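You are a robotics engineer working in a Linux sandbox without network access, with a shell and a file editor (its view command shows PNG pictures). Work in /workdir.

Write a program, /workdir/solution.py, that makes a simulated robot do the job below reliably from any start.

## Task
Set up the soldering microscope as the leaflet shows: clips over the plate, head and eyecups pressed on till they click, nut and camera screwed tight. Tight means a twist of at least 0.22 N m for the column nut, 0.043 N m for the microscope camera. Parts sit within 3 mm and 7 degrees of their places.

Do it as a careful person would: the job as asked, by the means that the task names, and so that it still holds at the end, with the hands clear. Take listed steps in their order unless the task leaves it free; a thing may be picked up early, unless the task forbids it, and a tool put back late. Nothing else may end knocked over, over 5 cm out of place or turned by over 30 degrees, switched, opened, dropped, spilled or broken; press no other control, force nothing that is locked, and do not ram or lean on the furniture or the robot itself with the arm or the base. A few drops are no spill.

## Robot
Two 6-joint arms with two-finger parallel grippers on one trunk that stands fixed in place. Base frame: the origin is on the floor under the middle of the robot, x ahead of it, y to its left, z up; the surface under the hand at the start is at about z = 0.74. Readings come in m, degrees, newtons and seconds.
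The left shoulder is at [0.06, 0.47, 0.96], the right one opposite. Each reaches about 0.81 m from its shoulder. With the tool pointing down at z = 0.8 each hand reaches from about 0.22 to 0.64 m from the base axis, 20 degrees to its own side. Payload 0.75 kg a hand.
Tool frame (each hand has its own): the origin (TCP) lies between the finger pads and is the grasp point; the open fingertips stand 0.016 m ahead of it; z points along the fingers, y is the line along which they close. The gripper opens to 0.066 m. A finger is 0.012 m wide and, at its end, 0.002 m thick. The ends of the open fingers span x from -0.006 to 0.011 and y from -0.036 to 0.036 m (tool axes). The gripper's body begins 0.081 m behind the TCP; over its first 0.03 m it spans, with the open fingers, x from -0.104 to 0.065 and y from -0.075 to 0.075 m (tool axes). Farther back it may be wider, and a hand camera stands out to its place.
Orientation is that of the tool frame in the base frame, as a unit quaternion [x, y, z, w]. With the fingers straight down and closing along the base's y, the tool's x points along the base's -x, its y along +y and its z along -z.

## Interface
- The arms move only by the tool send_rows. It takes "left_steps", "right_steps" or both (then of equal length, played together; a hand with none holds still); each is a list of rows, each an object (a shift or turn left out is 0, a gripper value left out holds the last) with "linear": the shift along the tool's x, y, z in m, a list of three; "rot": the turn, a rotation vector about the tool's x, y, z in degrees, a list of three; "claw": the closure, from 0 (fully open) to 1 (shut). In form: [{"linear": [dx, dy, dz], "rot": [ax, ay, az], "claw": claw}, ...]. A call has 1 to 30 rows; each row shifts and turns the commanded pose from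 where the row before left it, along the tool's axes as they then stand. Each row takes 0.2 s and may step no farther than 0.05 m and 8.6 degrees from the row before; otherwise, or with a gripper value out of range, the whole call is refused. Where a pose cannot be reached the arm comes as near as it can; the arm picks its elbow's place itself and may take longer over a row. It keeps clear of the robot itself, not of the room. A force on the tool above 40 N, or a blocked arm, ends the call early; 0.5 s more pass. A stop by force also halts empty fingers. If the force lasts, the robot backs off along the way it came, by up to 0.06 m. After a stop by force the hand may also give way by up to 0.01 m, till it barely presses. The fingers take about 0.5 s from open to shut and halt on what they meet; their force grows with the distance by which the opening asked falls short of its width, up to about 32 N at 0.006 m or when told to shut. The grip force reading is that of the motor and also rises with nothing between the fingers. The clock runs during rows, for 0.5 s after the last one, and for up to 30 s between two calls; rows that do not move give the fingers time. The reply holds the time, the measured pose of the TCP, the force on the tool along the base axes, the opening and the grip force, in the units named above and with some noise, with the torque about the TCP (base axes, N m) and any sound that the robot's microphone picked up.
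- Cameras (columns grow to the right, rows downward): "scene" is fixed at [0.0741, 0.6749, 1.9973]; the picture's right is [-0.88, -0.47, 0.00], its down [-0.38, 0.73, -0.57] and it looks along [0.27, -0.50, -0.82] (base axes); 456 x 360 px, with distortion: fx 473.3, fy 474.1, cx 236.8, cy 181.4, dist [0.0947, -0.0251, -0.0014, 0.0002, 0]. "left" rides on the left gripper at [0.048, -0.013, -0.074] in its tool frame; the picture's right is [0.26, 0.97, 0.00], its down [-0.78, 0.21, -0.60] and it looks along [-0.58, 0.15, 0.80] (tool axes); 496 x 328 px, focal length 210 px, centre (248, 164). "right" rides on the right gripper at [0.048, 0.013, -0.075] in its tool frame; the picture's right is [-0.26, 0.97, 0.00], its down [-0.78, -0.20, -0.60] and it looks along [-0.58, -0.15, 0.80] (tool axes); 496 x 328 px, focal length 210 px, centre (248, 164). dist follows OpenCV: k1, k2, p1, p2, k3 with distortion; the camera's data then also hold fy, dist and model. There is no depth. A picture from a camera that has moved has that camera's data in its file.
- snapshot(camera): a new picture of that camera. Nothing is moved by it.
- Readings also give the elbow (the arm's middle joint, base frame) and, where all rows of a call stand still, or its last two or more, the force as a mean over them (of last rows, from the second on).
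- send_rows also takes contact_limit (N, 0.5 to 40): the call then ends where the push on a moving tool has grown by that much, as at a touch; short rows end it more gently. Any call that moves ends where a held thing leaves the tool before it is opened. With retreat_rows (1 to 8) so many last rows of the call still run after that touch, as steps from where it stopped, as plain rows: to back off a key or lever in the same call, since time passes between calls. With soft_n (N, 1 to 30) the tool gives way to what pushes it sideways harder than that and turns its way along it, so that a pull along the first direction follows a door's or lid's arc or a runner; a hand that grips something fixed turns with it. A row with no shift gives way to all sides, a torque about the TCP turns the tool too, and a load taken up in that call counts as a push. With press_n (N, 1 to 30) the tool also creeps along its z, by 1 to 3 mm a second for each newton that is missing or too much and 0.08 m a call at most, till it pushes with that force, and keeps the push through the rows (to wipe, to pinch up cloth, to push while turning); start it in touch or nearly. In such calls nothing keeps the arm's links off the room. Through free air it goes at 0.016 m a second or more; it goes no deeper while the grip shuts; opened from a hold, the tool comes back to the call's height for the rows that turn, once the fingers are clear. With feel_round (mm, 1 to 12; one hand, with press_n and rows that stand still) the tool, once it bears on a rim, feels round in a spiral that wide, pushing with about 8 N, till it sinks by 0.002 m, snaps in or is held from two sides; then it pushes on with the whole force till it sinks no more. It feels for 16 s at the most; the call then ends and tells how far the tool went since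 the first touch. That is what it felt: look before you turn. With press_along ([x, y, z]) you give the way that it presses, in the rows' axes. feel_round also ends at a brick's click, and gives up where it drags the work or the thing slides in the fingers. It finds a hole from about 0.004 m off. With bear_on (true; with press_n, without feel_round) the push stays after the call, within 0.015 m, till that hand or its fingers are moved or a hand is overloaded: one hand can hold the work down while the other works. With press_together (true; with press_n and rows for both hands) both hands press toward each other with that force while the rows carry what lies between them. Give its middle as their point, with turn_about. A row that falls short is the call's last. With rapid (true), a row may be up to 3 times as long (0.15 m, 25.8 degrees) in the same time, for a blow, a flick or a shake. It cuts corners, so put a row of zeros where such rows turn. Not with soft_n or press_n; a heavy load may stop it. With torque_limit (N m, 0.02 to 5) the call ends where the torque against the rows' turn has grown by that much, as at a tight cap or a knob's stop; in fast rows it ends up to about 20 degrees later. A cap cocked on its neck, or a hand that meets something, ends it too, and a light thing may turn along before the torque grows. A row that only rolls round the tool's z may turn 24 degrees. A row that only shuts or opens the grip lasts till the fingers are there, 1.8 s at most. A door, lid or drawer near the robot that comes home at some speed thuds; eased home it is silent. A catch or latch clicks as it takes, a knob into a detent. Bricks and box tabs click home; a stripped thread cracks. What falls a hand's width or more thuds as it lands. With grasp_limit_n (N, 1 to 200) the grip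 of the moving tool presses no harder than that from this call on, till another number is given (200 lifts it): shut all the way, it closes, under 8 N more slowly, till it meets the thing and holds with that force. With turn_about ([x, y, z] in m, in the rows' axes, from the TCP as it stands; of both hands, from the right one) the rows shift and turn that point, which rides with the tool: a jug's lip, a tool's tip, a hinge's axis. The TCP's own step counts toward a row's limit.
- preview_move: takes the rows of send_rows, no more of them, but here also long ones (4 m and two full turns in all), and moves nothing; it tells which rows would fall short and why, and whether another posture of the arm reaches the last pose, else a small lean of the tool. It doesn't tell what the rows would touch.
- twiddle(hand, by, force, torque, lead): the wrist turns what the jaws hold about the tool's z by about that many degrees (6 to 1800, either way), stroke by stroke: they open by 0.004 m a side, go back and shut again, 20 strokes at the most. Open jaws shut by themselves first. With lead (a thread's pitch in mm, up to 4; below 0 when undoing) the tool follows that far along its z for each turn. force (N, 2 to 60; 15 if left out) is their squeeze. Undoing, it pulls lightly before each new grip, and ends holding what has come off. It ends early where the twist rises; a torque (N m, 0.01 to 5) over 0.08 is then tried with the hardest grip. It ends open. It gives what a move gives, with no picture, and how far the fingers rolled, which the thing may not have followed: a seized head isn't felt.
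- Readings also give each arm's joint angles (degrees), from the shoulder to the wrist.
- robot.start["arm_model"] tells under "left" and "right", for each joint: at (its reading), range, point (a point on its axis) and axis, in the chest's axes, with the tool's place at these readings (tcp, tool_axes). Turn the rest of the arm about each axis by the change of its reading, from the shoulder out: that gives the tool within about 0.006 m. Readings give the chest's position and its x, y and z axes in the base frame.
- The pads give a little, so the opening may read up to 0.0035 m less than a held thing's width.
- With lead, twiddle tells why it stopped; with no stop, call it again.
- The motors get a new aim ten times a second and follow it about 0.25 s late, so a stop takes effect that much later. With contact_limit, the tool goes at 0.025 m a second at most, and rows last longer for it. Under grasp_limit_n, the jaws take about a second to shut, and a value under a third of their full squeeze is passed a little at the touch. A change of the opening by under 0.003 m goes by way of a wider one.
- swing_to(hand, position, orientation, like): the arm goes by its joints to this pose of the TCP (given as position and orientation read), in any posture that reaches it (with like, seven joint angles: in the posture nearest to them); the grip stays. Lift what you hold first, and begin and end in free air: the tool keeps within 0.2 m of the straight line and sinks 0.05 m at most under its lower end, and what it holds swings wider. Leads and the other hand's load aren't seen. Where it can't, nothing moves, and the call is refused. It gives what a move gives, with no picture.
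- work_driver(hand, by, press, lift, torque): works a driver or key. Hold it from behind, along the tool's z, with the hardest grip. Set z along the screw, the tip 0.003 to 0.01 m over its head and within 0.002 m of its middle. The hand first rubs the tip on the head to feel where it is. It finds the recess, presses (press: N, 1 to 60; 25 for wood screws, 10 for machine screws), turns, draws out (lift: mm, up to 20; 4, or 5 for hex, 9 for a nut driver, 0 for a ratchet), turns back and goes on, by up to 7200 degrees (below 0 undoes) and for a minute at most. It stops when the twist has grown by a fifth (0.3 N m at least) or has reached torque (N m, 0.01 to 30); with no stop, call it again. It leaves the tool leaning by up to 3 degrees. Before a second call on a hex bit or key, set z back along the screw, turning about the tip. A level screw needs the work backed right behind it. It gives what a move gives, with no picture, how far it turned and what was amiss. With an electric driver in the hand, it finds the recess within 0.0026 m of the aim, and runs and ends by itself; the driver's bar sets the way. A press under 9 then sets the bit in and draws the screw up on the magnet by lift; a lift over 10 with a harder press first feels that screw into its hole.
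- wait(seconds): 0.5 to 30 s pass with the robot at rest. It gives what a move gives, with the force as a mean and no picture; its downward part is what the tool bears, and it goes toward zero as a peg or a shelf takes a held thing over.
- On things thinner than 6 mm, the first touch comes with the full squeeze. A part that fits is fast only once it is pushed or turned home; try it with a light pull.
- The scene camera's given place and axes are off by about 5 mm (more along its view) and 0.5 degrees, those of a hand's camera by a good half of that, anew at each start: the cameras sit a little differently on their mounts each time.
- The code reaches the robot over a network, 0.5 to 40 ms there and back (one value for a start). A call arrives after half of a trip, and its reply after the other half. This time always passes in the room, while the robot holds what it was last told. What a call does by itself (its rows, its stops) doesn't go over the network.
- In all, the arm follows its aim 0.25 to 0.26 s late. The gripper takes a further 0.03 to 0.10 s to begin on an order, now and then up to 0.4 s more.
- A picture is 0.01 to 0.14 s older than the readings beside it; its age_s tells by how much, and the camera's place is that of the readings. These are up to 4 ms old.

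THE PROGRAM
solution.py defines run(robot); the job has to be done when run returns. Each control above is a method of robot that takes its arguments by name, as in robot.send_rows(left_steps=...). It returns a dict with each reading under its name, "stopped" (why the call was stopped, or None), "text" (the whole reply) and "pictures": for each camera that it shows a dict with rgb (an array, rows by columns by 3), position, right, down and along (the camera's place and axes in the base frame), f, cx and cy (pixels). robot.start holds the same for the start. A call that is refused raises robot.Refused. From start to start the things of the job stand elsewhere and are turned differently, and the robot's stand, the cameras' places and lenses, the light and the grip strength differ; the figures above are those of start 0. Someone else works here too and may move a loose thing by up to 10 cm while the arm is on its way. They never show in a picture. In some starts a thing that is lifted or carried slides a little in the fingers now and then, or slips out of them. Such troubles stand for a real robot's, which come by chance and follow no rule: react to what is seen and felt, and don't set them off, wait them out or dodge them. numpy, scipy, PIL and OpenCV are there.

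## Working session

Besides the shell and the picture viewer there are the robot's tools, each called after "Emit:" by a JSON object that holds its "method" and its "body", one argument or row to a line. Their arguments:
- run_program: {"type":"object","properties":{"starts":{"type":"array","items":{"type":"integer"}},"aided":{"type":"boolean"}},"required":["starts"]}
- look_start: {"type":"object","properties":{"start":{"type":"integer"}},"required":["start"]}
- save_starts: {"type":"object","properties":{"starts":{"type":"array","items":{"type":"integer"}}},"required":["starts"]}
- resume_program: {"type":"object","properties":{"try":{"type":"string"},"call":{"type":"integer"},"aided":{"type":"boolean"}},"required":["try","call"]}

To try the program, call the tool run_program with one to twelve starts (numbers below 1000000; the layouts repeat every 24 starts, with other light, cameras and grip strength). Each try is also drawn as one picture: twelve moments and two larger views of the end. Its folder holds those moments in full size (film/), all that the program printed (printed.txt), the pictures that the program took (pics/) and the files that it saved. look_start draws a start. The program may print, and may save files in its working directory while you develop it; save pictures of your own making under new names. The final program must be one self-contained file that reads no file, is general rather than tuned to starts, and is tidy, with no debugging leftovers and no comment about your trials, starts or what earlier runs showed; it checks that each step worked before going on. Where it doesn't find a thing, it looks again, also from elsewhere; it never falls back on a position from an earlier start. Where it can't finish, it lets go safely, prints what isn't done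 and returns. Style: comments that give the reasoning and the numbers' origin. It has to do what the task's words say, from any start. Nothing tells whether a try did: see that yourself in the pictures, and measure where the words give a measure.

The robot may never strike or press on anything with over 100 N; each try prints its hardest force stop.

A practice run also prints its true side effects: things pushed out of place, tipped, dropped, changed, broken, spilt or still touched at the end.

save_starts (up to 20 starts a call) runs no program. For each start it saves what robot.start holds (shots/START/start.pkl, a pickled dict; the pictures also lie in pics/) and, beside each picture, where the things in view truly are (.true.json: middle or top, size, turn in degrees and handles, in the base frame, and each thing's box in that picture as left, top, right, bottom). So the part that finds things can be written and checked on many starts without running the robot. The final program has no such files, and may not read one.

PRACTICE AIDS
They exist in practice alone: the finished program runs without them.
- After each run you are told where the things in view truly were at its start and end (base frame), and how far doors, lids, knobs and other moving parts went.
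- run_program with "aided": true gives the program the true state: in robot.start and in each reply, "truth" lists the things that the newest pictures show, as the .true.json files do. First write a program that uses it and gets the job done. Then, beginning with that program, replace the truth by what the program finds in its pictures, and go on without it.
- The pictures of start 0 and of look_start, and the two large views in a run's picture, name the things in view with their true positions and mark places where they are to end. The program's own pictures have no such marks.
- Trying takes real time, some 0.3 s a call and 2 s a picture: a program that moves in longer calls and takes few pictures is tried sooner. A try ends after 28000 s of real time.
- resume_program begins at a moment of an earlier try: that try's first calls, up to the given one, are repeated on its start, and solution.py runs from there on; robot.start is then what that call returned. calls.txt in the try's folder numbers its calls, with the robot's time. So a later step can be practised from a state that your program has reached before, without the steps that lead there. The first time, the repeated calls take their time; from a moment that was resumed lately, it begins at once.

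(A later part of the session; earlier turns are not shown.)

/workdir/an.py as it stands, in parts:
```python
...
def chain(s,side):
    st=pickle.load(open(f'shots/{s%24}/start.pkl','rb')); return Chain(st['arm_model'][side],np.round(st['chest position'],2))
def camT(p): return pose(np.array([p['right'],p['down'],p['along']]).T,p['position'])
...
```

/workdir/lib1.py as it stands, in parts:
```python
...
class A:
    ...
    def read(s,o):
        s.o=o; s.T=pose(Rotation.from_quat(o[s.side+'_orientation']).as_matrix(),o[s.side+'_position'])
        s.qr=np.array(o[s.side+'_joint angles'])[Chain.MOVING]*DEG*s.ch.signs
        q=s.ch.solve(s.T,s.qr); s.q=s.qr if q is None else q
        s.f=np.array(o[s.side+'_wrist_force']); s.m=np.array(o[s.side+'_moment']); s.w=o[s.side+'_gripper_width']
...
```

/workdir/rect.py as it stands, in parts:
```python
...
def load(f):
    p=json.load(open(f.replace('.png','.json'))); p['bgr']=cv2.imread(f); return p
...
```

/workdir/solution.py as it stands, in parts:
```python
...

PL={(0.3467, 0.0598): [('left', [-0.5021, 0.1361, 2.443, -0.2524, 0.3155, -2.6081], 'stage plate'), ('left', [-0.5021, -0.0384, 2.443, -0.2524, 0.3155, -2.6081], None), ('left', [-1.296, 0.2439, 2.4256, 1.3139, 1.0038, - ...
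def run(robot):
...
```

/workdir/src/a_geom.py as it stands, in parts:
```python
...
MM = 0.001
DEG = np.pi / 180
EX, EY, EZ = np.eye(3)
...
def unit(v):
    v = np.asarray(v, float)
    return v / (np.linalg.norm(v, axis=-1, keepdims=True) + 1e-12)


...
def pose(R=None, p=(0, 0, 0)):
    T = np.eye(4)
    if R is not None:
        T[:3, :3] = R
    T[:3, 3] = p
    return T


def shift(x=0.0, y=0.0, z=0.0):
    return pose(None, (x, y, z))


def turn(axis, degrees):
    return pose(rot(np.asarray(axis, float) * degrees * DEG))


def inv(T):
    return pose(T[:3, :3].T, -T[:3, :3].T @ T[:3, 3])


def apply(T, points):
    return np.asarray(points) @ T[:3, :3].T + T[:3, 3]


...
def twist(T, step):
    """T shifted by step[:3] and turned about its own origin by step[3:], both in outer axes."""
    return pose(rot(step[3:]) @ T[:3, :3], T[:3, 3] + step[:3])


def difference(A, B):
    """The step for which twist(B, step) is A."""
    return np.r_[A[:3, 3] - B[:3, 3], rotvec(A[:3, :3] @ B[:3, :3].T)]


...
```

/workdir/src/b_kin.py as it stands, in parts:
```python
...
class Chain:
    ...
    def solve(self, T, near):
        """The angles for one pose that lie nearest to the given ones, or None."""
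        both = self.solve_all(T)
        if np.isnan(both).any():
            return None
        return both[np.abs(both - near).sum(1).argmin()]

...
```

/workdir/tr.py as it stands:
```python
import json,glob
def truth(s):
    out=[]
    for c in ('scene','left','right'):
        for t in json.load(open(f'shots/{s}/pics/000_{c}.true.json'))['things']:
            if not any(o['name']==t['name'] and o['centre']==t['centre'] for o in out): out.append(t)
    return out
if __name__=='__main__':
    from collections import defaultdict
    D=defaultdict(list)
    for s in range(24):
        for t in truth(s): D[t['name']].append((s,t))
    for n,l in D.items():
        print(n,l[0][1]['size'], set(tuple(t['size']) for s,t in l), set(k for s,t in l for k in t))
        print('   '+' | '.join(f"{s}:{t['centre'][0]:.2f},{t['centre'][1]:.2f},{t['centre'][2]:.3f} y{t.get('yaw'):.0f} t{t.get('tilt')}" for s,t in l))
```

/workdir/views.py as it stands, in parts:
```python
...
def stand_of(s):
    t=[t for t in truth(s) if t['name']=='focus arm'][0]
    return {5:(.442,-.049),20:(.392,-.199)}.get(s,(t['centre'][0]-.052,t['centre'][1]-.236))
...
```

View /workdir/v/a.png

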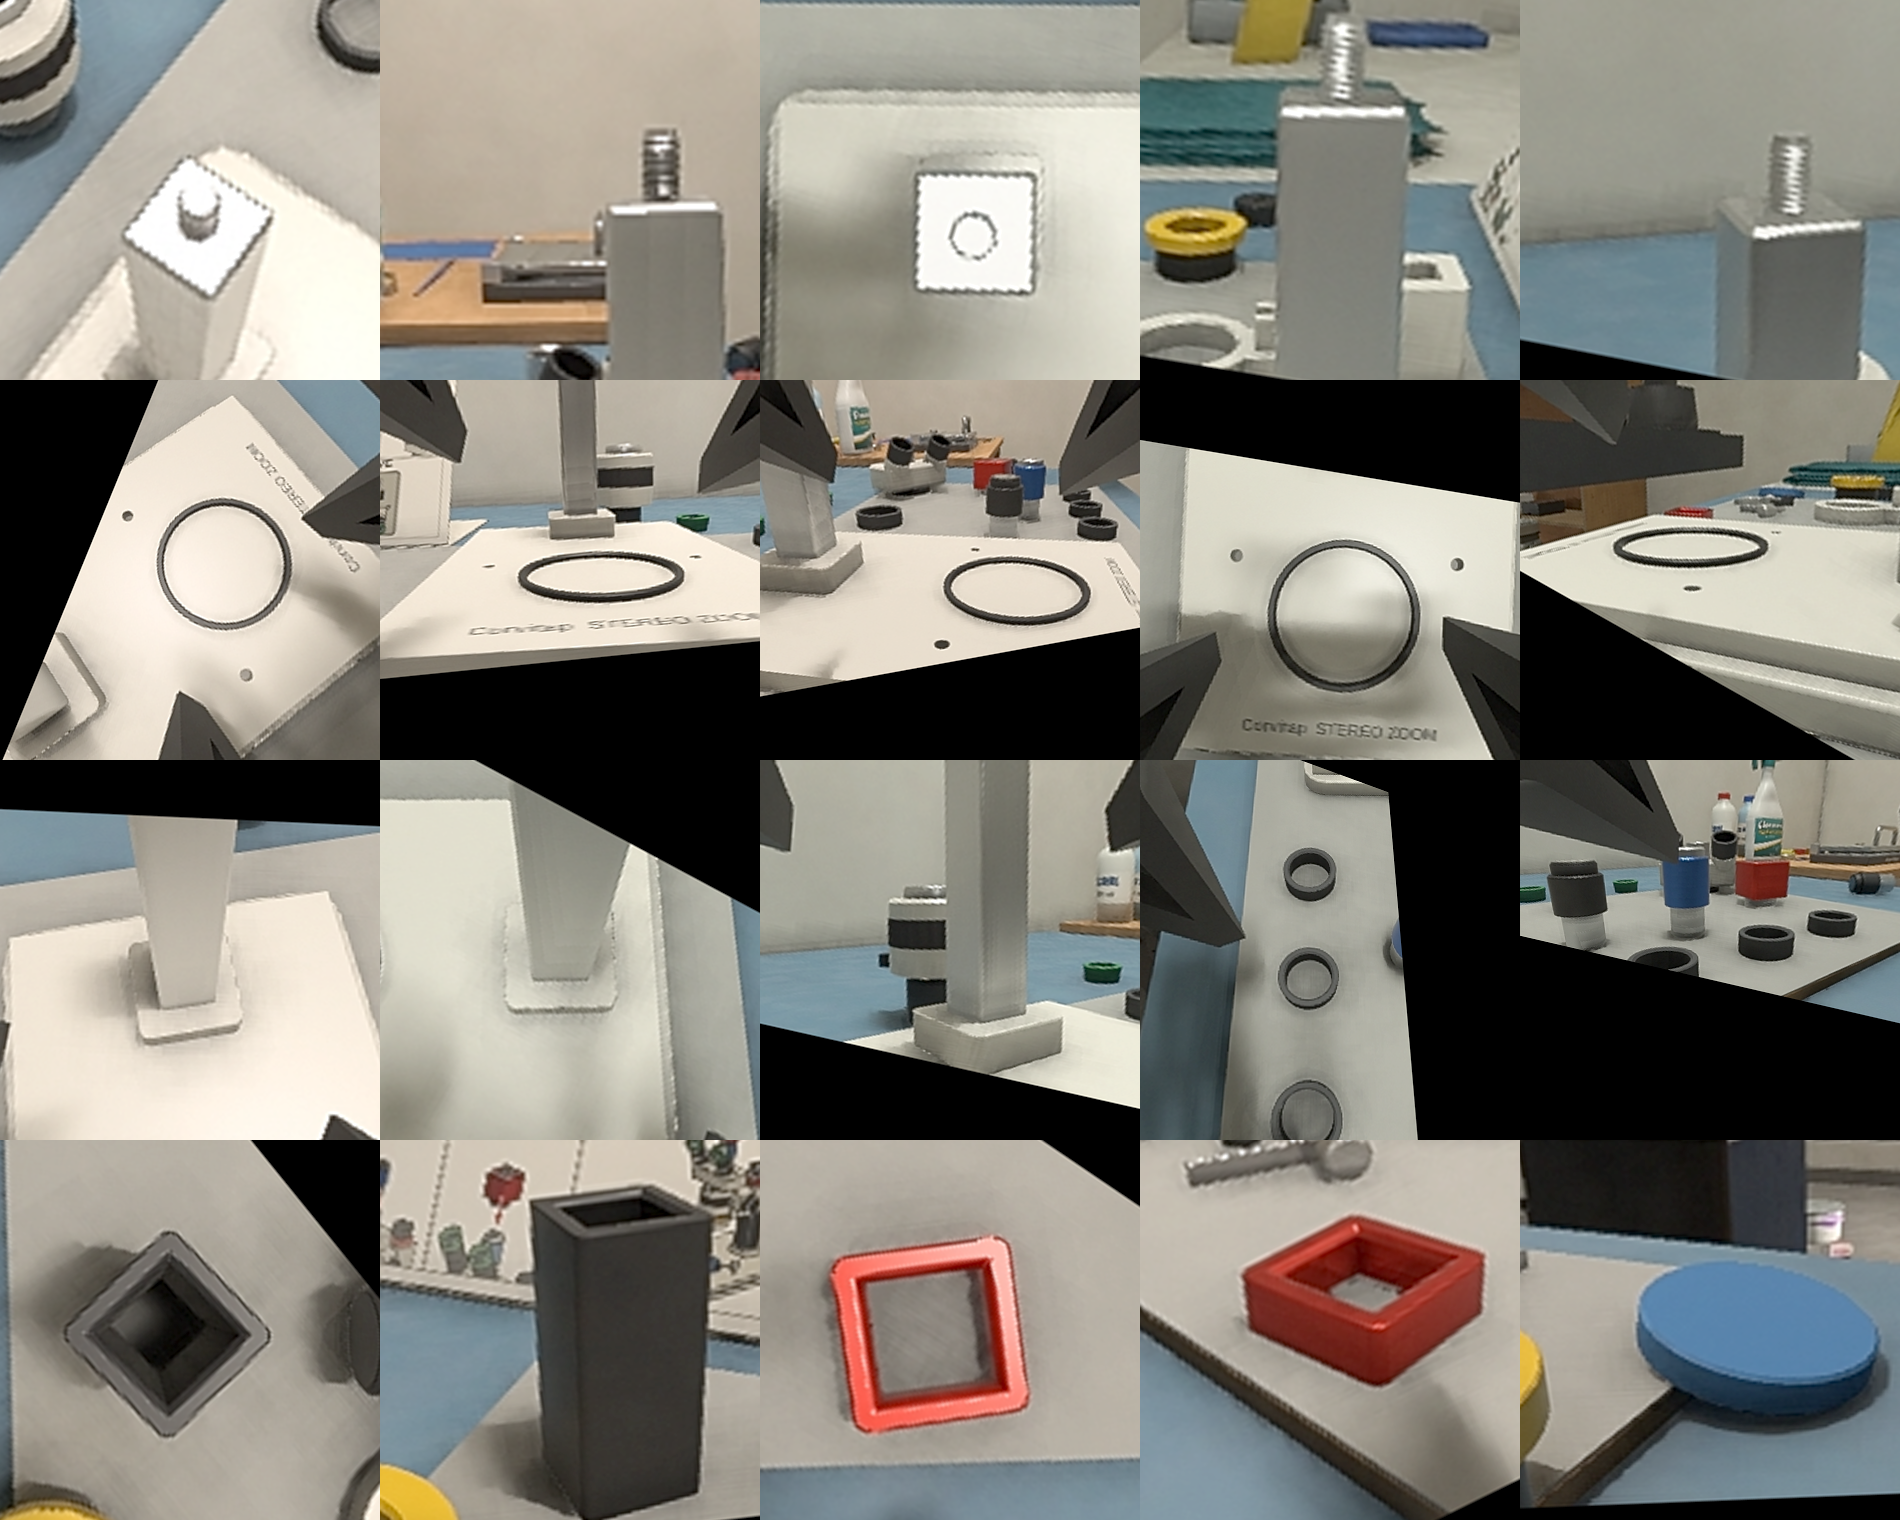

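```bash
cd /workdir && cat > src/c_mesh.py <<'EOF'

# ---------------------------------------------------------------- shapes

# Colours as the hand cameras show a face that looks up, and a fourth number that is 1
# for bare metal and glass, whose brightness depends on what they mirror.
WHITE, GREY, TABLE_BLUE = (205, 203, 195, 0), (150, 148, 142, 0), (85, 120, 145, 0)
BLACK, HOLE, BROWN, FINGER = (52, 52, 52, 0), (75, 73, 70, 0), (70, 52, 36, 0), (30, 30, 30, 0)
RED, YELLOW, GREEN = (190, 42, 34, 0), (220, 170, 40, 0), (52, 118, 68, 0)
BLUE, NAVY = (48, 108, 168, 0), (42, 92, 175, 0)
STEEL, GLASS = (170, 168, 165, 1), (62, 66, 72, 1)


class Solid:
    """A skin over a stack of outlines (rings, points, 3), given in mm. The stack runs outward along
    the underside, up the outside and inward over the top; each ring colours the band after it."""

    def __init__(self, rings, colours, is_round=False, at=None):
        at = np.eye(4) if at is None else at
        rings = np.asarray(rings, float) * MM
        m, n = rings.shape[:2]
        index = np.arange(m * n).reshape(m, n)
        beside = np.roll(index, -1, 1)
        self.vertices = apply(at, rings.reshape(-1, 3))
        self.quads = np.stack([index[:-1], beside[:-1], beside[1:], index[1:]], -1).reshape(-1, 4)
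        self.colours = np.repeat(np.array(colours[:m - 1], float), n, 0)
        face = index[:-1]
        along = np.stack([index[:-1], index[1:], face, np.roll(face, 1, 1)], -1)
        around = np.stack([index[:-1], beside[:-1], face, np.roll(face, 1, 0)], -1)
        closed = np.allclose(rings[0], rings[-1])
        self.edges = np.vstack([along.reshape(-1, 4), around[0 if closed else 1:].reshape(-1, 4)])
        low, high = rings.min((0, 1)), rings.max((0, 1))
        self.hull = (at @ pose(None, (low + high) / 2), (high - low) / 2, is_round)


def lathe(profile, at=None, sides=40):
    """A turned solid from (radius, height, colour) rows."""
    a = np.arange(sides) * 2 * np.pi / sides
    return Solid([np.c_[r * np.cos(a), r * np.sin(a), np.full(sides, z)] for r, z, _ in profile],
                 [row[-1] for row in profile], True, at)


def prism(profile, at=None):
    """A solid of rectangular section from (half x, half y, corner radius, height, colour) rows."""
    arc = np.linspace(0, 90, 5) if any(row[2] for row in profile) else np.zeros(1)
    a = (np.arange(4)[:, None] * 90 + arc).ravel() * DEG
    sx, sy = np.repeat([1, -1, -1, 1], len(arc)), np.repeat([1, 1, -1, -1], len(arc))
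    return Solid([np.c_[sx * (x - c) + c * np.cos(a), sy * (y - c) + c * np.sin(a), np.full(len(a), z)]
                  for x, y, c, z, _ in profile], [row[-1] for row in profile], False, at)


def at(x=0.0, y=0.0, z=0.0):
    """A shift given in mm."""
    return shift(x * MM, y * MM, z * MM)


def block(x, y, low, high, colour, where=None, corner=0.0, bevel=0.0):
    """A box of half sizes x and y, its upper edges bevelled."""
    top = [(x - bevel, y - bevel, max(corner - bevel, 0), high, colour)] if bevel else []
    return prism([(0, 0, 0, low, colour), (x, y, corner, low, colour), (x, y, corner, high - bevel, colour)]
                 + top + [(0, 0, 0, high, colour)], where)


def rod(radius, low, high, colour, where=None, bevel=0.0, sides=40):
    top = [(radius - bevel, high, colour)] if bevel else []
    return lathe([(0, low, colour), (radius, low, colour), (radius, high - bevel, colour)]
                 + top + [(0, high, colour)], where, sides)


def tube(inner, outer, low, high, colour, where=None, lead=0.0):
    """A round tube, its bore widened at the top by a lead-in."""
    mouth = [(inner + lead, high, colour)] if lead else []
    return lathe([(inner, low, colour), (outer, low, colour), (outer, high, colour)]
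                 + mouth + [(inner, high - lead, colour), (inner, low, colour)], where)


def sleeve(inner, outer, high, colour, corner, bevel, lead, where=None):
    """A square tube with rounded outer edges and a lead-in at both ends."""
    rows = [(inner + lead, 0.1, 0), (outer - bevel, corner - bevel, 0), (outer, corner, bevel),
            (outer, corner, high - bevel), (outer - bevel, corner - bevel, high), (inner + lead, 0.1, high),
            (inner, 0.1, high - lead), (inner, 0.1, lead), (inner + lead, 0.1, 0)]
    return prism([(half, half, c, z, colour) for half, c, z in rows], where)


class Shape:
    """Several solids as one mesh, with the edges that a picture can show."""

    def __init__(self, *solids):
        first_vertex = np.cumsum([0] + [len(s.vertices) for s in solids])
        first_face = np.cumsum([0] + [len(s.quads) for s in solids])
        self.vertices = np.vstack([s.vertices for s in solids])
        self.quads = np.vstack([s.quads + v for s, v in zip(solids, first_vertex)])
        self.colours = np.vstack([s.colours for s in solids])
        self.hulls = [s.hull for s in solids]
        corners = self.vertices[self.quads]
        doubled = np.cross(corners[:, 2] - corners[:, 0], corners[:, 3] - corners[:, 1])
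        self.areas = np.linalg.norm(doubled, axis=1) / 2
        self.normals = doubled / (2 * self.areas[:, None] + 1e-20)
        edges = np.vstack([s.edges + [v, v, f, f] for s, v, f in zip(solids, first_vertex, first_face)])
        # Edges are cut into pieces of 8 mm at most, so that those outside a picture drop out.
        cuts = np.ceil(np.linalg.norm(self.vertices[edges[:, 0]] - self.vertices[edges[:, 1]], axis=1) / (8 * MM))
        owner, count = spread(cuts.astype(int))
        self.edges = edges[owner]
        self.spans = np.c_[count, count + 1] / cuts[owner, None]
        a, b = self.edges[:, 2], self.edges[:, 3]
        self.sharp = (((self.normals[a] * self.normals[b]).sum(1) < np.cos(32 * DEG))
                      | (self.colours[a] != self.colours[b]).any(1))
        self.middle = (self.vertices.min(0) + self.vertices.max(0)) / 2
        self.radius = np.linalg.norm(self.vertices - self.middle, axis=1).max()

    def surface(self, count):
        """Points spread evenly over the skin, with their faces."""
        rng = np.random.default_rng(0)
        faces = np.searchsorted(np.cumsum(self.areas), (np.arange(count) + 0.5) / count * self.areas.sum())
        c, (u, v) = self.vertices[self.quads[faces]], rng.random((2, count, 1))
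        return (c[:, 0] * (1 - u) + c[:, 1] * u) * (1 - v) + (c[:, 3] * (1 - u) + c[:, 2] * u) * v, faces

    def distance(self, points):
        """Distance from points (own axes) to the boxes and cylinders around the solids; below 0 inside."""
        best = np.full(len(points), np.inf)
        for T, half, is_round in self.hulls:
            p = np.abs((points - T[:3, 3]) @ T[:3, :3])
            d = np.c_[np.hypot(p[:, 0], p[:, 1]) - half[0], p[:, 2] - half[2]] if is_round else p - half
            best = np.minimum(best, np.linalg.norm(np.maximum(d, 0), axis=1) + np.minimum(d.max(1), 0))
        return best


def spread(counts):
    """For items that each repeat so many times: the item and the running number of each repeat."""
    owner = np.repeat(np.arange(len(counts)), counts)
    return owner, np.arange(len(owner)) - np.repeat(np.cumsum(counts) - counts, counts)


class Thing:
    """A shape at a pose."""

    def __init__(self, shape, T, name=""):
        self.shape, self.T, self.name = shape, T, name

    @property
    def middle(self):
        return apply(self.T, self.shape.middle)

EOF
cat > src/e_vision.py <<'EOF'

# ---------------------------------------------------------------- fitting shapes to pictures

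class View:
    """A picture without distortion and the camera's pose. `near` holds what rides with the
    camera (fingers, a held part), at poses in the camera's axes."""

    def __init__(self, picture):
        self.f = float(picture["f"])
        self.centre = np.array([picture["cx"], picture["cy"]], float) - 0.5   # pixel middles at whole numbers
        rgb = np.ascontiguousarray(picture["rgb"])
        if picture.get("dist") is not None:
            K = np.array([[self.f, 0, self.centre[0]], [0, self.f, self.centre[1]], [0, 0, 1]])
            lens = K.copy()
            lens[1, 1] = picture.get("fy", self.f)
            rgb = cv2.undistort(rgb, lens, np.array(picture["dist"], float), None, K)
        self.rgb = rgb
        self.size = np.array(rgb.shape[1::-1])
        axes = np.array([picture["right"], picture["down"], picture["along"]], float).T
        self.T = pose(Rotation.from_matrix(axes).as_matrix(), picture["position"])
        self.near, self.prior, self.info = [], self.T.copy(), None

    def smooth(self, sigma):
        return cv2.GaussianBlur(self.rgb.astype(np.float32), (0, 0), sigma)

    def pixels(self, local):
        return local[..., :2] / np.maximum(local[..., 2:], 1e-4) * self.f + self.centre

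    def project(self, points):
        return self.pixels(apply(inv(self.T), points))

    def rays(self, uv):
        return np.concatenate([(uv - self.centre) / self.f, np.ones(uv.shape[:-1] + (1,))], -1)

    def inside(self, uv, border=2):
        return ((uv >= border) & (uv <= self.size - 1 - border)).all(-1)

    def placed(self, things):
        """Each thing in sight, with its pose in the camera's axes."""
        back = inv(self.T)
        listed = [(t, back @ t.T) for t in things if t not in self.near] + [(t, t.T) for t in self.near]
        cone = np.arctan(np.linalg.norm(self.size) / 2 / self.f)
        middles = np.array([apply(M, t.shape.middle) for t, M in listed]).reshape(-1, 3)
        off = np.hypot(middles[:, 0], middles[:, 1]) * np.cos(cone) - middles[:, 2] * np.sin(cone)
        return [pair for pair, o in zip(listed, off) if o < pair[0].shape.radius]


def lookup(image, uv):
    flat = uv.reshape(-1, 2).astype(np.float32)
    width = 1024                                # remap takes no more than 32767 rows or columns
    grid = np.resize(flat, (len(flat) // width + 1, width, 2)) if len(flat) else np.zeros((1, 1, 2), np.float32)
    out = cv2.remap(image, grid, None, cv2.INTER_LINEAR, borderMode=cv2.BORDER_REPLICATE)
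    return out.reshape((-1,) + image.shape[2:])[:len(flat)].reshape(uv.shape[:-1] + image.shape[2:])


def shade(colours, upward):
    """The room's light comes from above: sides show about 0.7 of a top's brightness."""
    lit = np.array(colours, float)
    lit[..., :3] *= (0.68 + np.where(upward > 0, 0.32, 0.2) * upward)[..., None]
    return lit


def cast(view, placed, uv):
    """What each pixel should show: depth, shaded colour and the index into `placed` (-1: nothing known)."""
    depth, colour, which = np.full(len(uv), np.inf), np.zeros((len(uv), 4)), np.full(len(uv), -1)
    if not len(uv) or not placed:
        return depth, colour, which
    low, high = uv.min(0), uv.max(0)
    gathered = []
    for k, (thing, M) in enumerate(placed):
        shape = thing.shape
        middle = apply(M, shape.middle)
        if middle[2] > 1.5 * shape.radius:
            span = 2 * view.f * shape.radius / (middle[2] - shape.radius)
            if (view.pixels(middle) + span < low).any() or (view.pixels(middle) - span > high).any():
                continue
        normals, vertices = shape.normals @ M[:3, :3].T, apply(M, shape.vertices)
        front = (normals * vertices[shape.quads[:, 0]]).sum(1) < 0
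        gathered.append((vertices[shape.quads[front]], normals[front], shape.colours[front], np.full(front.sum(), k)))
    if not gathered:
        return depth, colour, which
    corners, normals, colours, owner = (np.concatenate(part) for part in zip(*gathered))
    # Faces and pixels meet in cells of 4 px, so that each face is tried on few pixels only.
    flat = view.pixels(corners)
    first = np.floor((np.maximum(flat.min(1), low) - low) / 4).astype(int)
    last = np.floor((np.minimum(flat.max(1), high) - low) / 4).astype(int)
    cell = ((uv - low) // 4).astype(int)
    columns, rows = cell.max(0) + 1
    key = cell[:, 1] * columns + cell[:, 0]
    order = np.argsort(key)
    starts = np.searchsorted(key[order], np.arange(columns * rows + 1))
    usable = (last >= first).all(1) & (corners[..., 2].max(1) > 0.005)
    face, row = spread(np.where(usable, last[:, 1] - first[:, 1] + 1, 0))
    begin = starts[(first[face, 1] + row) * columns + first[face, 0]]
    run, step = spread(starts[(first[face, 1] + row) * columns + last[face, 0] + 1] - begin)
    face, pixel = face[run], order[begin[run] + step]
    rays, sides = view.rays(uv), np.cross(corners, np.roll(corners, -1, 1))
    for side in range(4):
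        within = np.einsum("ij,ij->i", sides[face, side], rays[pixel]) <= 1e-14
        face, pixel = face[within], pixel[within]
    far = (normals * corners[:, 0]).sum(1)[face] / (np.einsum("ij,ij->i", normals[face], rays[pixel]) - 1e-15)
    order = np.argsort(-far)
    order = order[far[order] > 0]
    face, pixel = face[order], pixel[order]
    depth[pixel], which[pixel] = far[order], owner[face]
    colour[pixel] = shade(colours[face], normals[face] @ view.T[2, :3])
    return depth, colour, which


class Outline:
    """Points on the visible edges of some things, with the step in colour expected across each."""

    def __init__(self, view, things, wanted, spacing=2.5, most=450):
        placed = view.placed(things)
        parts = [(np.zeros((0, 3)), np.zeros((0, 3)), np.zeros(0, int), np.zeros(0, int), np.zeros((0, 3)))]
        for k, (thing, M) in enumerate(placed):
            if thing in wanted:
                points, tangents, source = self.along_edges(view, thing.shape, M, spacing, most)
                parts.append((points, tangents, np.full(len(points), k), np.full(len(points), wanted.index(thing)), source))
        points, tangents, own, owner, source = (np.concatenate(part) for part in zip(*parts))
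        uv = view.pixels(points)
        way = unit(view.pixels(points + 1e-4 * tangents) - uv)
        normal = np.c_[way[:, 1], -way[:, 0]]
        depth, colour, which = cast(view, placed, np.vstack([uv, uv + 1.2 * normal, uv - 1.2 * normal]))
        depth, colour, which = depth.reshape(3, -1), colour.reshape(3, -1, 4), which.reshape(3, -1)
        unknown = (which[1:] < 0).any(0)
        step = (colour[1, :, :3] - colour[2, :, :3]) / (colour[1:, :, :3].mean((0, 2)) + 25)[:, None]
        size = np.linalg.norm(step, axis=1) / np.sqrt(3)
        shiny = colour[1:, :, 3].any(0)
        # Something nearer right beside an edge would be taken for it.
        crowded = ((depth[1:] < points[:, 2] - 12 * MM) & (which[1:] != own)).any(0)
        keep = ((depth[0] > points[:, 2] - 1.5 * MM) & view.inside(uv, 3) & ~crowded & (which[1:] == own).any(0)
                & ((size > 0.08) | unknown | (shiny & (which[1] != which[2]))))
        self.sure = (~unknown & (size > np.where(shiny, 0.5, 0.25)))[keep]
        self.size = np.where(unknown, 0.3, size)[keep]
        self.points, self.tangents, self.uv, self.normal = points[keep], tangents[keep], uv[keep], normal[keep]
        self.step, self.owner, self.source = unit(step[keep]), owner[keep], source[keep]

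    @staticmethod
    def along_edges(view, shape, M, spacing, most):
        vertices = apply(M, shape.vertices)
        front = ((shape.normals @ M[:3, :3].T) * vertices[shape.quads[:, 0]]).sum(1) < 0
        a, b = front[shape.edges[:, 2]], front[shape.edges[:, 3]]
        shown = (a != b) | (shape.sharp & a)
        edges, spans = shape.edges[shown], shape.spans[shown]
        start, way = vertices[edges[:, 0]], vertices[edges[:, 1]] - vertices[edges[:, 0]]
        ends = start[:, None] + way[:, None] * spans[..., None]
        uv = view.pixels(ends)
        length = np.linalg.norm(uv[:, 1] - uv[:, 0], axis=1) * ((ends[..., 2] > 0.015).all(1) & view.inside(uv).any(1))
        total = np.r_[0, np.cumsum(length)]
        marks = np.arange(spacing / 2, total[-1], max(spacing, total[-1] / (3 * most)))
        piece = np.searchsorted(total, marks) - 1
        u = spans[piece, 0] + (marks - total[piece]) / length[piece] * (spans[piece, 1] - spans[piece, 0])
        return start[piece] + way[piece] * u[:, None], unit(way[piece]), np.c_[edges[piece, :2], u]

    def response(self, change, level):
        """How much a change of colour per pixel (..., points, 3) looks like the expected edge."""
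        change = change / (level[..., None] + 25) / np.sqrt(3)
        return np.where(self.sure, (change * self.step).sum(-1), np.linalg.norm(change, axis=-1))

    def search(self, view, reach):
        """The three best edges across each point: their offsets in px and how credible each is."""
        s = np.arange(-reach - 1, reach + 1.1, 0.5)
        line = self.uv + s[:, None, None] * self.normal
        side = np.c_[-self.normal[:, 1], self.normal[:, 0]]
        image = view.smooth(0.6)
        profile = sum(lookup(image, line + k * side) for k in (-1, 0, 1)) / 3
        r = self.response(profile[2:] - profile[:-2], profile[np.abs(s) < 2.1].mean((0, 2)))
        before, here, after = r[:-2], r[1:-1], r[2:]
        # A sharp step spreads over about two pixels; weak ones must still stand out of the grain.
        full = np.clip(0.3 * self.size, 0.07, 0.25)
        credit = np.clip((here - 0.018) / full, 0, 1.5) * (here >= before) * (here > after)
        credit *= view.inside(line[2:-2], 1)
        offsets = s[2:-2, None] + 0.25 * (after - before) / np.maximum(2 * here - before - after, 1e-6)
        best = np.argsort(-credit, axis=0)[:3]
        credit = np.take_along_axis(credit, best, 0)
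        return np.where(credit > 0, np.take_along_axis(offsets, best, 0), 0).T, credit.T

    def slopes(self, view):
        """Pixels across the edge for each metre that a point moves, in the camera's axes."""
        x, y, z = self.points.T
        across = self.normal * view.f / z[:, None]
        return np.c_[across, -(across[:, 0] * x + across[:, 1] * y) / z]


def information(T, shift_mm, turn_deg):
    """Inverse covariance of a pose that is known this well along and about the axes of T."""
    info = np.zeros((6, 6))
    for k, sigma in enumerate((np.ones(3) * shift_mm * MM, np.ones(3) * turn_deg * DEG)):
        info[3 * k:3 * k + 3, 3 * k:3 * k + 3] = T[:3, :3] @ np.diag(sigma ** -2.0) @ T[:3, :3].T
    return info


EDGE_SIGMA = 1.2        # px; well above the scatter of 0.3, since neighbouring points err together


def fit(views, things, loose, marks=(), reaches=(6, 3, 2)):
    """Moves the things in `loose` (thing: information on its present pose) and each camera that has
    `info` until the edges of `loose` and `marks` lie on the pictures' edges.
    Returns for each of those things the share of its edge points found and their number."""
    wanted = list(loose) + [t for t in marks if t not in loose]
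    unknowns = list(loose) + [v for v in views if v.info is not None]
    priors = [(t.T.copy(), loose[t]) for t in loose] + [(v.prior, v.info) for v in unknowns[len(loose):]]
    count = 6 * len(unknowns)
    for reach in reaches:
        blocks = []
        for view in views:
            outline = Outline(view, things, wanted)
            offsets, credit = outline.search(view, reach)
            slopes, J = outline.slopes(view), np.zeros((len(offsets), count))
            for k, thing in enumerate(wanted):
                own, riding = outline.owner == k, thing in view.near
                frame = np.eye(4) if riding else view.T
                g, X = slopes[own] @ frame[:3, :3].T, apply(frame, outline.points[own])
                if thing in loose:
                    J[own, 6 * k:6 * k + 6] = np.c_[g, np.cross(X - thing.T[:3, 3], g)]
                if view.info is not None and not riding:
                    j = 6 * unknowns.index(view)
                    J[own, j:j + 6] = -np.c_[g, np.cross(X - view.T[:3, 3], g)]
            blocks.append((J, offsets, credit, np.where(outline.sure, 1.0, 0.4), outline.owner))
        J, offsets, credit, trust, owner = (np.concatenate(part) for part in zip(*blocks))
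        held, pull, step = np.zeros((count, count)), np.zeros(count), np.zeros(count)
        for k, (unknown, (T, info)) in enumerate(zip(unknowns, priors)):
            held[6 * k:6 * k + 6, 6 * k:6 * k + 6] = info
            pull[6 * k:6 * k + 6] = info @ difference(T, unknown.T)
        # Each point is shared among its candidate edges and "no edge"; the sharing narrows step by step.
        for sigma in np.geomspace(reach / 2, max(0.5, reach / 6), 7) if count else ():
            like = credit * np.exp(-0.5 * ((offsets - (J @ step)[:, None]) / sigma) ** 2)
            total = like.sum(1) + 1e-9
            weight = trust * total / (total + 0.25) / EDGE_SIGMA ** 2
            aim = (like * offsets).sum(1) / total
            step = np.linalg.solve(J.T @ (J * weight[:, None]) + held, J.T @ (weight * aim) + pull)
        for k, unknown in enumerate(unknowns):
            unknown.T = twist(unknown.T, step[6 * k:6 * k + 6])
    found = (np.minimum(2 * credit, 1) * (np.abs(offsets - (J @ step)[:, None]) < 0.9)).max(1)
    if count:
        spread_of = np.linalg.inv(J.T @ (J * weight[:, None]) + held)
        for k, unknown in enumerate(unknowns):
            unknown.covariance = spread_of[6 * k:6 * k + 6, 6 * k:6 * k + 6]
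    return {thing: ((trust * found)[owner == k].sum() / (trust[owner == k].sum() + 3), int((owner == k).sum()))
            for k, thing in enumerate(wanted)}


def edge_scores(view, outline, motions, blur=1.3):
    """How well an outline lies on edges after each of many rigid motions in the camera's axes."""
    image = view.smooth(blur)
    across, down = (cv2.Sobel(image, cv2.CV_32F, 1 - k, k, scale=1 / 8) for k in (0, 1))
    level, trust = image.mean(2), np.where(outline.sure, 1.0, 0.4)
    full = np.clip(0.3 * outline.size, 0.07, 0.25) / blur
    scores = []
    for M in np.array_split(motions, len(motions) * len(trust) // 150000 + 1):
        uv = view.pixels(outline.points @ M[:, :3, :3].transpose(0, 2, 1) + M[:, None, :3, 3])
        change = lookup(across, uv) * outline.normal[:, :1] + lookup(down, uv) * outline.normal[:, 1:]
        r = np.clip(outline.response(change, lookup(level, uv)) / full, -0.5, 1) * view.inside(uv)
        scores.append(r @ trust / (trust.sum() + 3))
    return np.concatenate(scores)


def aim_camera(view, things, marks, degrees):
    """Turns a camera that may point wrong by this much so that the marks fall on the picture's edges."""
    for span, step, blur in ((degrees, 1.0, 2.5), (1.5, 0.5, 1.5)):
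        outline = Outline(view, things, list(marks), spacing=6, most=70)
        line = np.arange(-span, span + 0.01, step)
        turns = np.array(list(itertools.product(line, line, np.arange(-span, span + 0.01, 2 * step)))) * DEG
        motions = np.tile(np.eye(4), (len(turns), 1, 1))
        motions[:, :3, :3] = Rotation.from_rotvec(turns).as_matrix()
        scores = edge_scores(view, outline, motions, blur)
        view.T = view.T @ inv(motions[scores.argmax()])
    return scores.max()

EOF
cat > shapes_t.py <<'EOF'
# template of the shapes; names in D are fitted offline
D=dict(
 b_x=145,b_y=380,
 s_h1=13,s_dx=107,s_dy=77,s_h=20,s_rx=-40,s_ri=30.6,s_ro=33.6,s_rh=22,s_hx=-18,s_hy=50,s_hr=2.8,s_cx=70,s_boss=20,s_bh=32,s_col=11,s_ch=170,s_sr=3.8,s_sh=184.5,
 h_x=-125,h1_y=-135,h2_y=-205,h3_y=-275,h_ri=12.5,h_ro=15.5,h_h=10,hz_x=105,hz_y=-140,hz_ri=17,hz_ro=20,hz_h=10,hb_x=-70,hb_y1=260,hb_y2=300,hb_ri=2.8,hb_ro=6,hb_h=12,
 p_r=30,p_h=10,
 c_pr=2.5,c_pl=19,c_r=6.5,c_h=32,c_l=41.5,c_w=3.5,c_z0=19,c_z1=20,
 sp_i=11.6,sp_o=17,sp_h=75,sp_c=2,co_i=11.6,co_o=17,co_h=12,co_c=2,
 a_i=11.6,a_o=21,a_h=50,a_bx=-40,a_bl=19,a_bw=20,a_bh=40,a_kr=17,a_kx=-40,a_kz=20,a_ky=35,a_nw=14,a_rx=-110,a_ri=22.6,a_ro=30,a_rh=12,a_lx=-72,a_ll=4,a_ly=7,a_lw=2.5,a_lh=30,
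 l_ri=17,l_rs=22,l_z=20,l_ro=29.5,l_h=29,
 z_rs=16.3,z_z0=25,z_r=27,z_z1=44,z_z2=67,z_rb=28,z_z3=80,z_rt=17,z_h=90,z_rg=13,z_kx=41,z_kw=3,z_k0=26,z_k1=34,
 e_rs=11.6,e_z0=19,e_r=15,e_z1=42,e_rt=13,e_h=50,e_rg=10,
 ad_rs=11.6,ad_z0=19,ad_r=15,ad_z1=50,ad_rt=12.7,ad_h=56,ad_rg=8,
 n_r=18.6,n_ri=4,n_h=17,
 u_ri=13,u_r0=15.5,u_r=17.8,u_z=14,u_h=16,
 m_rs=15,m_ri=12.9,m_z0=8,m_o=20,m_h=42,m_c=3,
 hd_ri=17.5,hd_rs=22,hd_z0=9,hd_bx=0,hd_x=23,hd_y=47,hd_h=35,hd_c=5,hd_px=8,hd_pi=12,hd_po=14.5,hd_ph=55,hd_tx=-26,hd_ty=31,hd_tz=65,hd_ta=30,hd_ti=12,hd_to=15,hd_tl=20,
)
SRC='''
TABLE = Shape(block(400, 700, -30, 0, TABLE_BLUE))
BOARD = Shape(prism([(0, 0, 0, -8, BROWN), ({b_x}, {b_y}, 0, -8, BROWN), ({b_x}, {b_y}, 0, 0, GREY), (0, 0, 0, 0, GREY)]))
HOLDERS = Shape(*[tube({h_ri}, {h_ro}, 0, {h_h}, BLACK, at({h_x}, y)) for y in ({h1_y}, {h2_y}, {h3_y})],
    tube({hz_ri}, {hz_ro}, 0, {hz_h}, BLACK, at({hz_x}, {hz_y})),
    *[tube({hb_ri}, {hb_ro}, 0, {hb_h}, BLACK, at({hb_x}, y)) for y in ({hb_y1}, {hb_y2})])
STAND = Shape(
    block(110, 80, 0, {s_h1}, WHITE, corner=12, bevel=2), block({s_dx}, {s_dy}, 10, {s_h}, WHITE),
    tube({s_ri}, {s_ro}, 18, {s_rh}, BLACK, at({s_rx})),
    *[rod({s_hr}, 18, {s_h}+.05, HOLE, at({s_hx}, y), sides=16) for y in ({s_hy}, -{s_hy})],
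    block({s_boss}, {s_boss}, 18, {s_bh}, WHITE, at({s_cx}), corner=3, bevel=0.8),
    block({s_col}, {s_col}, 30, {s_ch}, STEEL, at({s_cx}), corner=1, bevel=0.7), rod({s_sr}, 165, {s_sh}, STEEL, at({s_cx}), sides=20))
PLATE = Shape(rod({p_r}, 0, {p_h}, BLUE, bevel=0.6))
CLIP = Shape(lathe([(0, 0, STEEL), (1.5, 0, STEEL), ({c_pr}, 1.2, STEEL), ({c_pr}, 22, STEEL), (0, 22, STEEL)], sides=20),
    rod({c_r}, {c_pl}, {c_h}, STEEL, bevel=1, sides=24), block({c_l}/2, {c_w}, {c_z0}, {c_z1}, STEEL, at({c_l}/2)))
SPACER = Shape(sleeve({sp_i}, {sp_o}, {sp_h}, BLACK, {sp_c}, 0.5, 1.5))
COLLAR = Shape(sleeve({co_i}, {co_o}, {co_h}, RED, {co_c}, 0.8, 1.5))
ARM = Shape(sleeve({a_i}, {a_o}, {a_h}, WHITE, 3, 0.8, 1.5), block({a_bl}, {a_bw}, 0, {a_bh}, WHITE, at({a_bx}), corner=3, bevel=1.5),
    *[rod({a_kr}, 20.5, {a_ky}, BLACK, at({a_kx}, 0, {a_kz}) @ turn(EX, a), bevel=1) for a in (90, -90)],
    block(15, {a_nw}, 0, {a_rh}-.05, WHITE, at(-70)), tube({a_ri}, {a_ro}, 0, {a_rh}, WHITE, at({a_rx}), 1.5),
    *[block({a_ll}, {a_lw}, 10, {a_lh}, WHITE, at({a_lx}, y)) for y in ({a_ly}, -{a_ly})])
LIGHT = Shape(tube({l_ri}, {l_rs}, 0, {l_z}, BLACK), tube({l_ri}, {l_ro}, {l_z}, {l_h}, YELLOW, lead=1.5))
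ZOOM = Shape(rod({z_rs}, 0, {z_z0}+1, BLACK), rod({z_r}, {z_z0}, {z_z3}, WHITE, bevel=1), rod({z_rb}, {z_z1}, {z_z2}, BLACK),
    lathe([(0, 78, STEEL), ({z_rt}, 78, STEEL), ({z_rt}, {z_h}-1, STEEL), ({z_rt}-1, {z_h}, STEEL), ({z_rg}, {z_h}, GLASS), (0, {z_h}, GLASS)]),
    block(8, {z_kw}, {z_k0}, {z_k1}, BLACK, at({z_kx}-8)))
EYEPIECE = Shape(lathe([(0, 0, STEEL), ({e_rs}-1, 0, STEEL), ({e_rs}, 1, STEEL), ({e_rs}, 21, STEEL), (0, 21, STEEL)]),
    rod({e_r}, {e_z0}, {e_z1}, BLACK, bevel=0.7), rod({e_rt}, 40, {e_h}, BLACK, bevel=1))
ADAPTER = Shape(lathe([(0, 0, STEEL), ({ad_rs}-1, 0, STEEL), ({ad_rs}, 1, STEEL), ({ad_rs}, 21, STEEL), (0, 21, STEEL)]),
    rod({ad_r}, {ad_z0}, {ad_z1}, NAVY, bevel=0.7),
    lathe([(0, 48, STEEL), ({ad_rt}, 48, STEEL), ({ad_rt}, {ad_h}-.7, STEEL), ({ad_rt}-.7, {ad_h}, STEEL), ({ad_rg}, {ad_h}, GLASS), (0, {ad_h}, GLASS)]))
NUT = Shape(tube({n_ri}, {n_r}, 0, {n_h}, BLACK))
CUP = Shape(lathe([({u_ri}, 0, GREEN), ({u_r0}, 0, GREEN), ({u_r}, {u_z}, GREEN), ({u_ri}+1.5, {u_h}, GREEN), ({u_ri}, {u_h}, GREEN), ({u_ri}, 0, GREEN)]))
CAMERA = Shape(tube({m_ri}, {m_rs}, 0, {m_z0}+1, STEEL), block({m_o}, {m_o}, {m_z0}, {m_h}, RED, corner={m_c}, bevel=0.8))
HEAD = Shape(tube({hd_ri}, {hd_rs}, 0, {hd_z0}+1, BLACK), block({hd_x}, {hd_y}, {hd_z0}, {hd_h}, WHITE, at({hd_bx}), corner={hd_c}, bevel=1.5),
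    tube({hd_pi}, {hd_po}, 33, {hd_ph}, STEEL, at({hd_px}), 1),
    *[solid for y in ({hd_ty}, -{hd_ty}) for T in [at({hd_tx}, y, {hd_tz}) @ turn(EY, -{hd_ta})]
      for solid in (tube({hd_ti}, {hd_to}, -{hd_tl}, 0, BLACK, T, 1), rod({hd_to}, -42, -{hd_tl}, WHITE, T))])
'''
EOF
cat > ba0.py <<'EOF'
exec(open('an.py').read())
for f in ('c_mesh','e_vision'): exec(open(f'src/{f}.py').read())
import shapes_t,os
from tr import truth
D=dict(shapes_t.D)
if os.path.exists('dims.json'): D.update(json.load(open('dims.json')))
def build(D):
    g=dict(globals()); exec(shapes_t.SRC.format(**{k:f'({v})' for k,v in D.items()}),g); return {k:v for k,v in g.items() if isinstance(v,Shape)}
SH=build(D)
def finger(sign,width,grow=1.5):
    rows=[(17,-5,8,0,2),(-10,-13,14,1.5,13),(-38,-25,22,3,24),(-50,-29,31,4,26),(-78,-22,22,5,26)][::-1]
    rings=[]
    for z,x0,x1,y0,y1 in rows:
        y=np.sort(sign*(np.array([y0-grow,y1+grow])+width*500)); x0-=grow;x1+=grow
        rings.append([(x1,y[1],z),(x0,y[1],z),(x0,y[0],z),(x1,y[0],z)])
    rings=np.array(rings); rings=np.concatenate([rings[:1].mean(1,keepdims=True).repeat(4,1),rings,rings[-1:].mean(1,keepdims=True).repeat(4,1)])
    return Solid(rings,[FINGER]*len(rings))
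def mkview(e):
    v=View(e['pic']); v.e=e; v.given=v.T.copy(); v.mount=inv(e['T'])@v.T
    v.near=[Thing(Shape(finger(1,e['w']),finger(-1,e['w'])),inv(v.mount),'fingers')]
    return v
def draw(v,things,wanted,s=3,res=True):
    im=cv2.resize((255*(v.rgb[...,::-1]/255.)**.75).astype('u1'),None,fx=s,fy=s,interpolation=cv2.INTER_CUBIC)
    o=Outline(v,things,wanted,spacing=2); off,cr=o.search(v,2); ok=((cr>.2)&(np.abs(off)<.9)).any(1)
    for p,su,k in zip(o.uv,o.sure,ok): cv2.circle(im,tuple(((p+.5)*s*16-8).astype(int)),16,((0,255,0) if su else (255,255,0)) if k else ((0,0,255) if su else (255,0,255)),-1,cv2.LINE_AA,4)
    return im
NAME={'stage plate':'PLATE','stage clip':'CLIP','long spacer':'SPACER','focus arm':'ARM','red collar':'COLLAR','ring light':'LIGHT','zoom body':'ZOOM','eyepiece':'EYEPIECE','camera adapter':'ADAPTER','column nut':'NUT','microscope head':'HEAD','eyecup':'CUP','microscope camera':'CAMERA'}
EOF
python3 -c "
exec(open('ba0.py').read())
V=[mkview(e) for e in pickle.load(open('runs/009_start0/log.pkl','rb')) if 'pic' in e]
S=[v for v in V if v.e['tag']=='stand']
T=shift(.442,-.099,.748)
th=[Thing(SH['TABLE'],shift(.635,0,.74))]+[Thing(SH[n],T,n) for n in ('BOARD','STAND','HOLDERS')]
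ims=[]
for v in (S[4],S[7],S[23],S[26]):
    t=time.time(); sc=aim_camera(v,th,th[1:3],8); t1=time.time(); v.info=information(np.eye(4),20,10); r=fit([v],th,{},th[1:3],(8,5,3,2)); print(sc,list(r.values()),t1-t,time.time()-t1,difference(v.T,v.given)*np.r_[[1000]*3,[1/DEG]*3])
    ims.append(draw(v,th,th[1:]+v.near,2))
cv2.imwrite('v/a.png',np.vstack([np.hstack(ims[:2]),np.hstack(ims[2:])]))
"
```

```text
0.5766926325661985 [(np.float64(0.9520754158923127), 109), (np.float64(0.8703982195339445), 417)] 0.1735987663269043 0.09641504287719727 [ 3.59  0.88  9.05 -1.27  0.86 -1.65]
0.5861587745608664 [(np.float64(0.8182721368993676), 172), (np.float64(0.48723895239215775), 524)] 0.17464089393615723 0.12560462951660156 [ 0.65 13.48  9.91  0.25  0.43  0.45]
0.5873117867859947 [(np.float64(0.8821241933180397), 194), (np.float64(0.7755252942235026), 490)] 0.17208456993103027 0.08776021003723145 [-2.13  7.24 -5.24 -1.22 -2.94  1.03]
0.7459359422429435 [(np.float64(0.7478445692175298), 169), (np.float64(0.537540736436613), 473)] 0.23558497428894043 0.12895917892456055 [-4.36  4.36  4.83 -2.07 -1.36  1.25]
```

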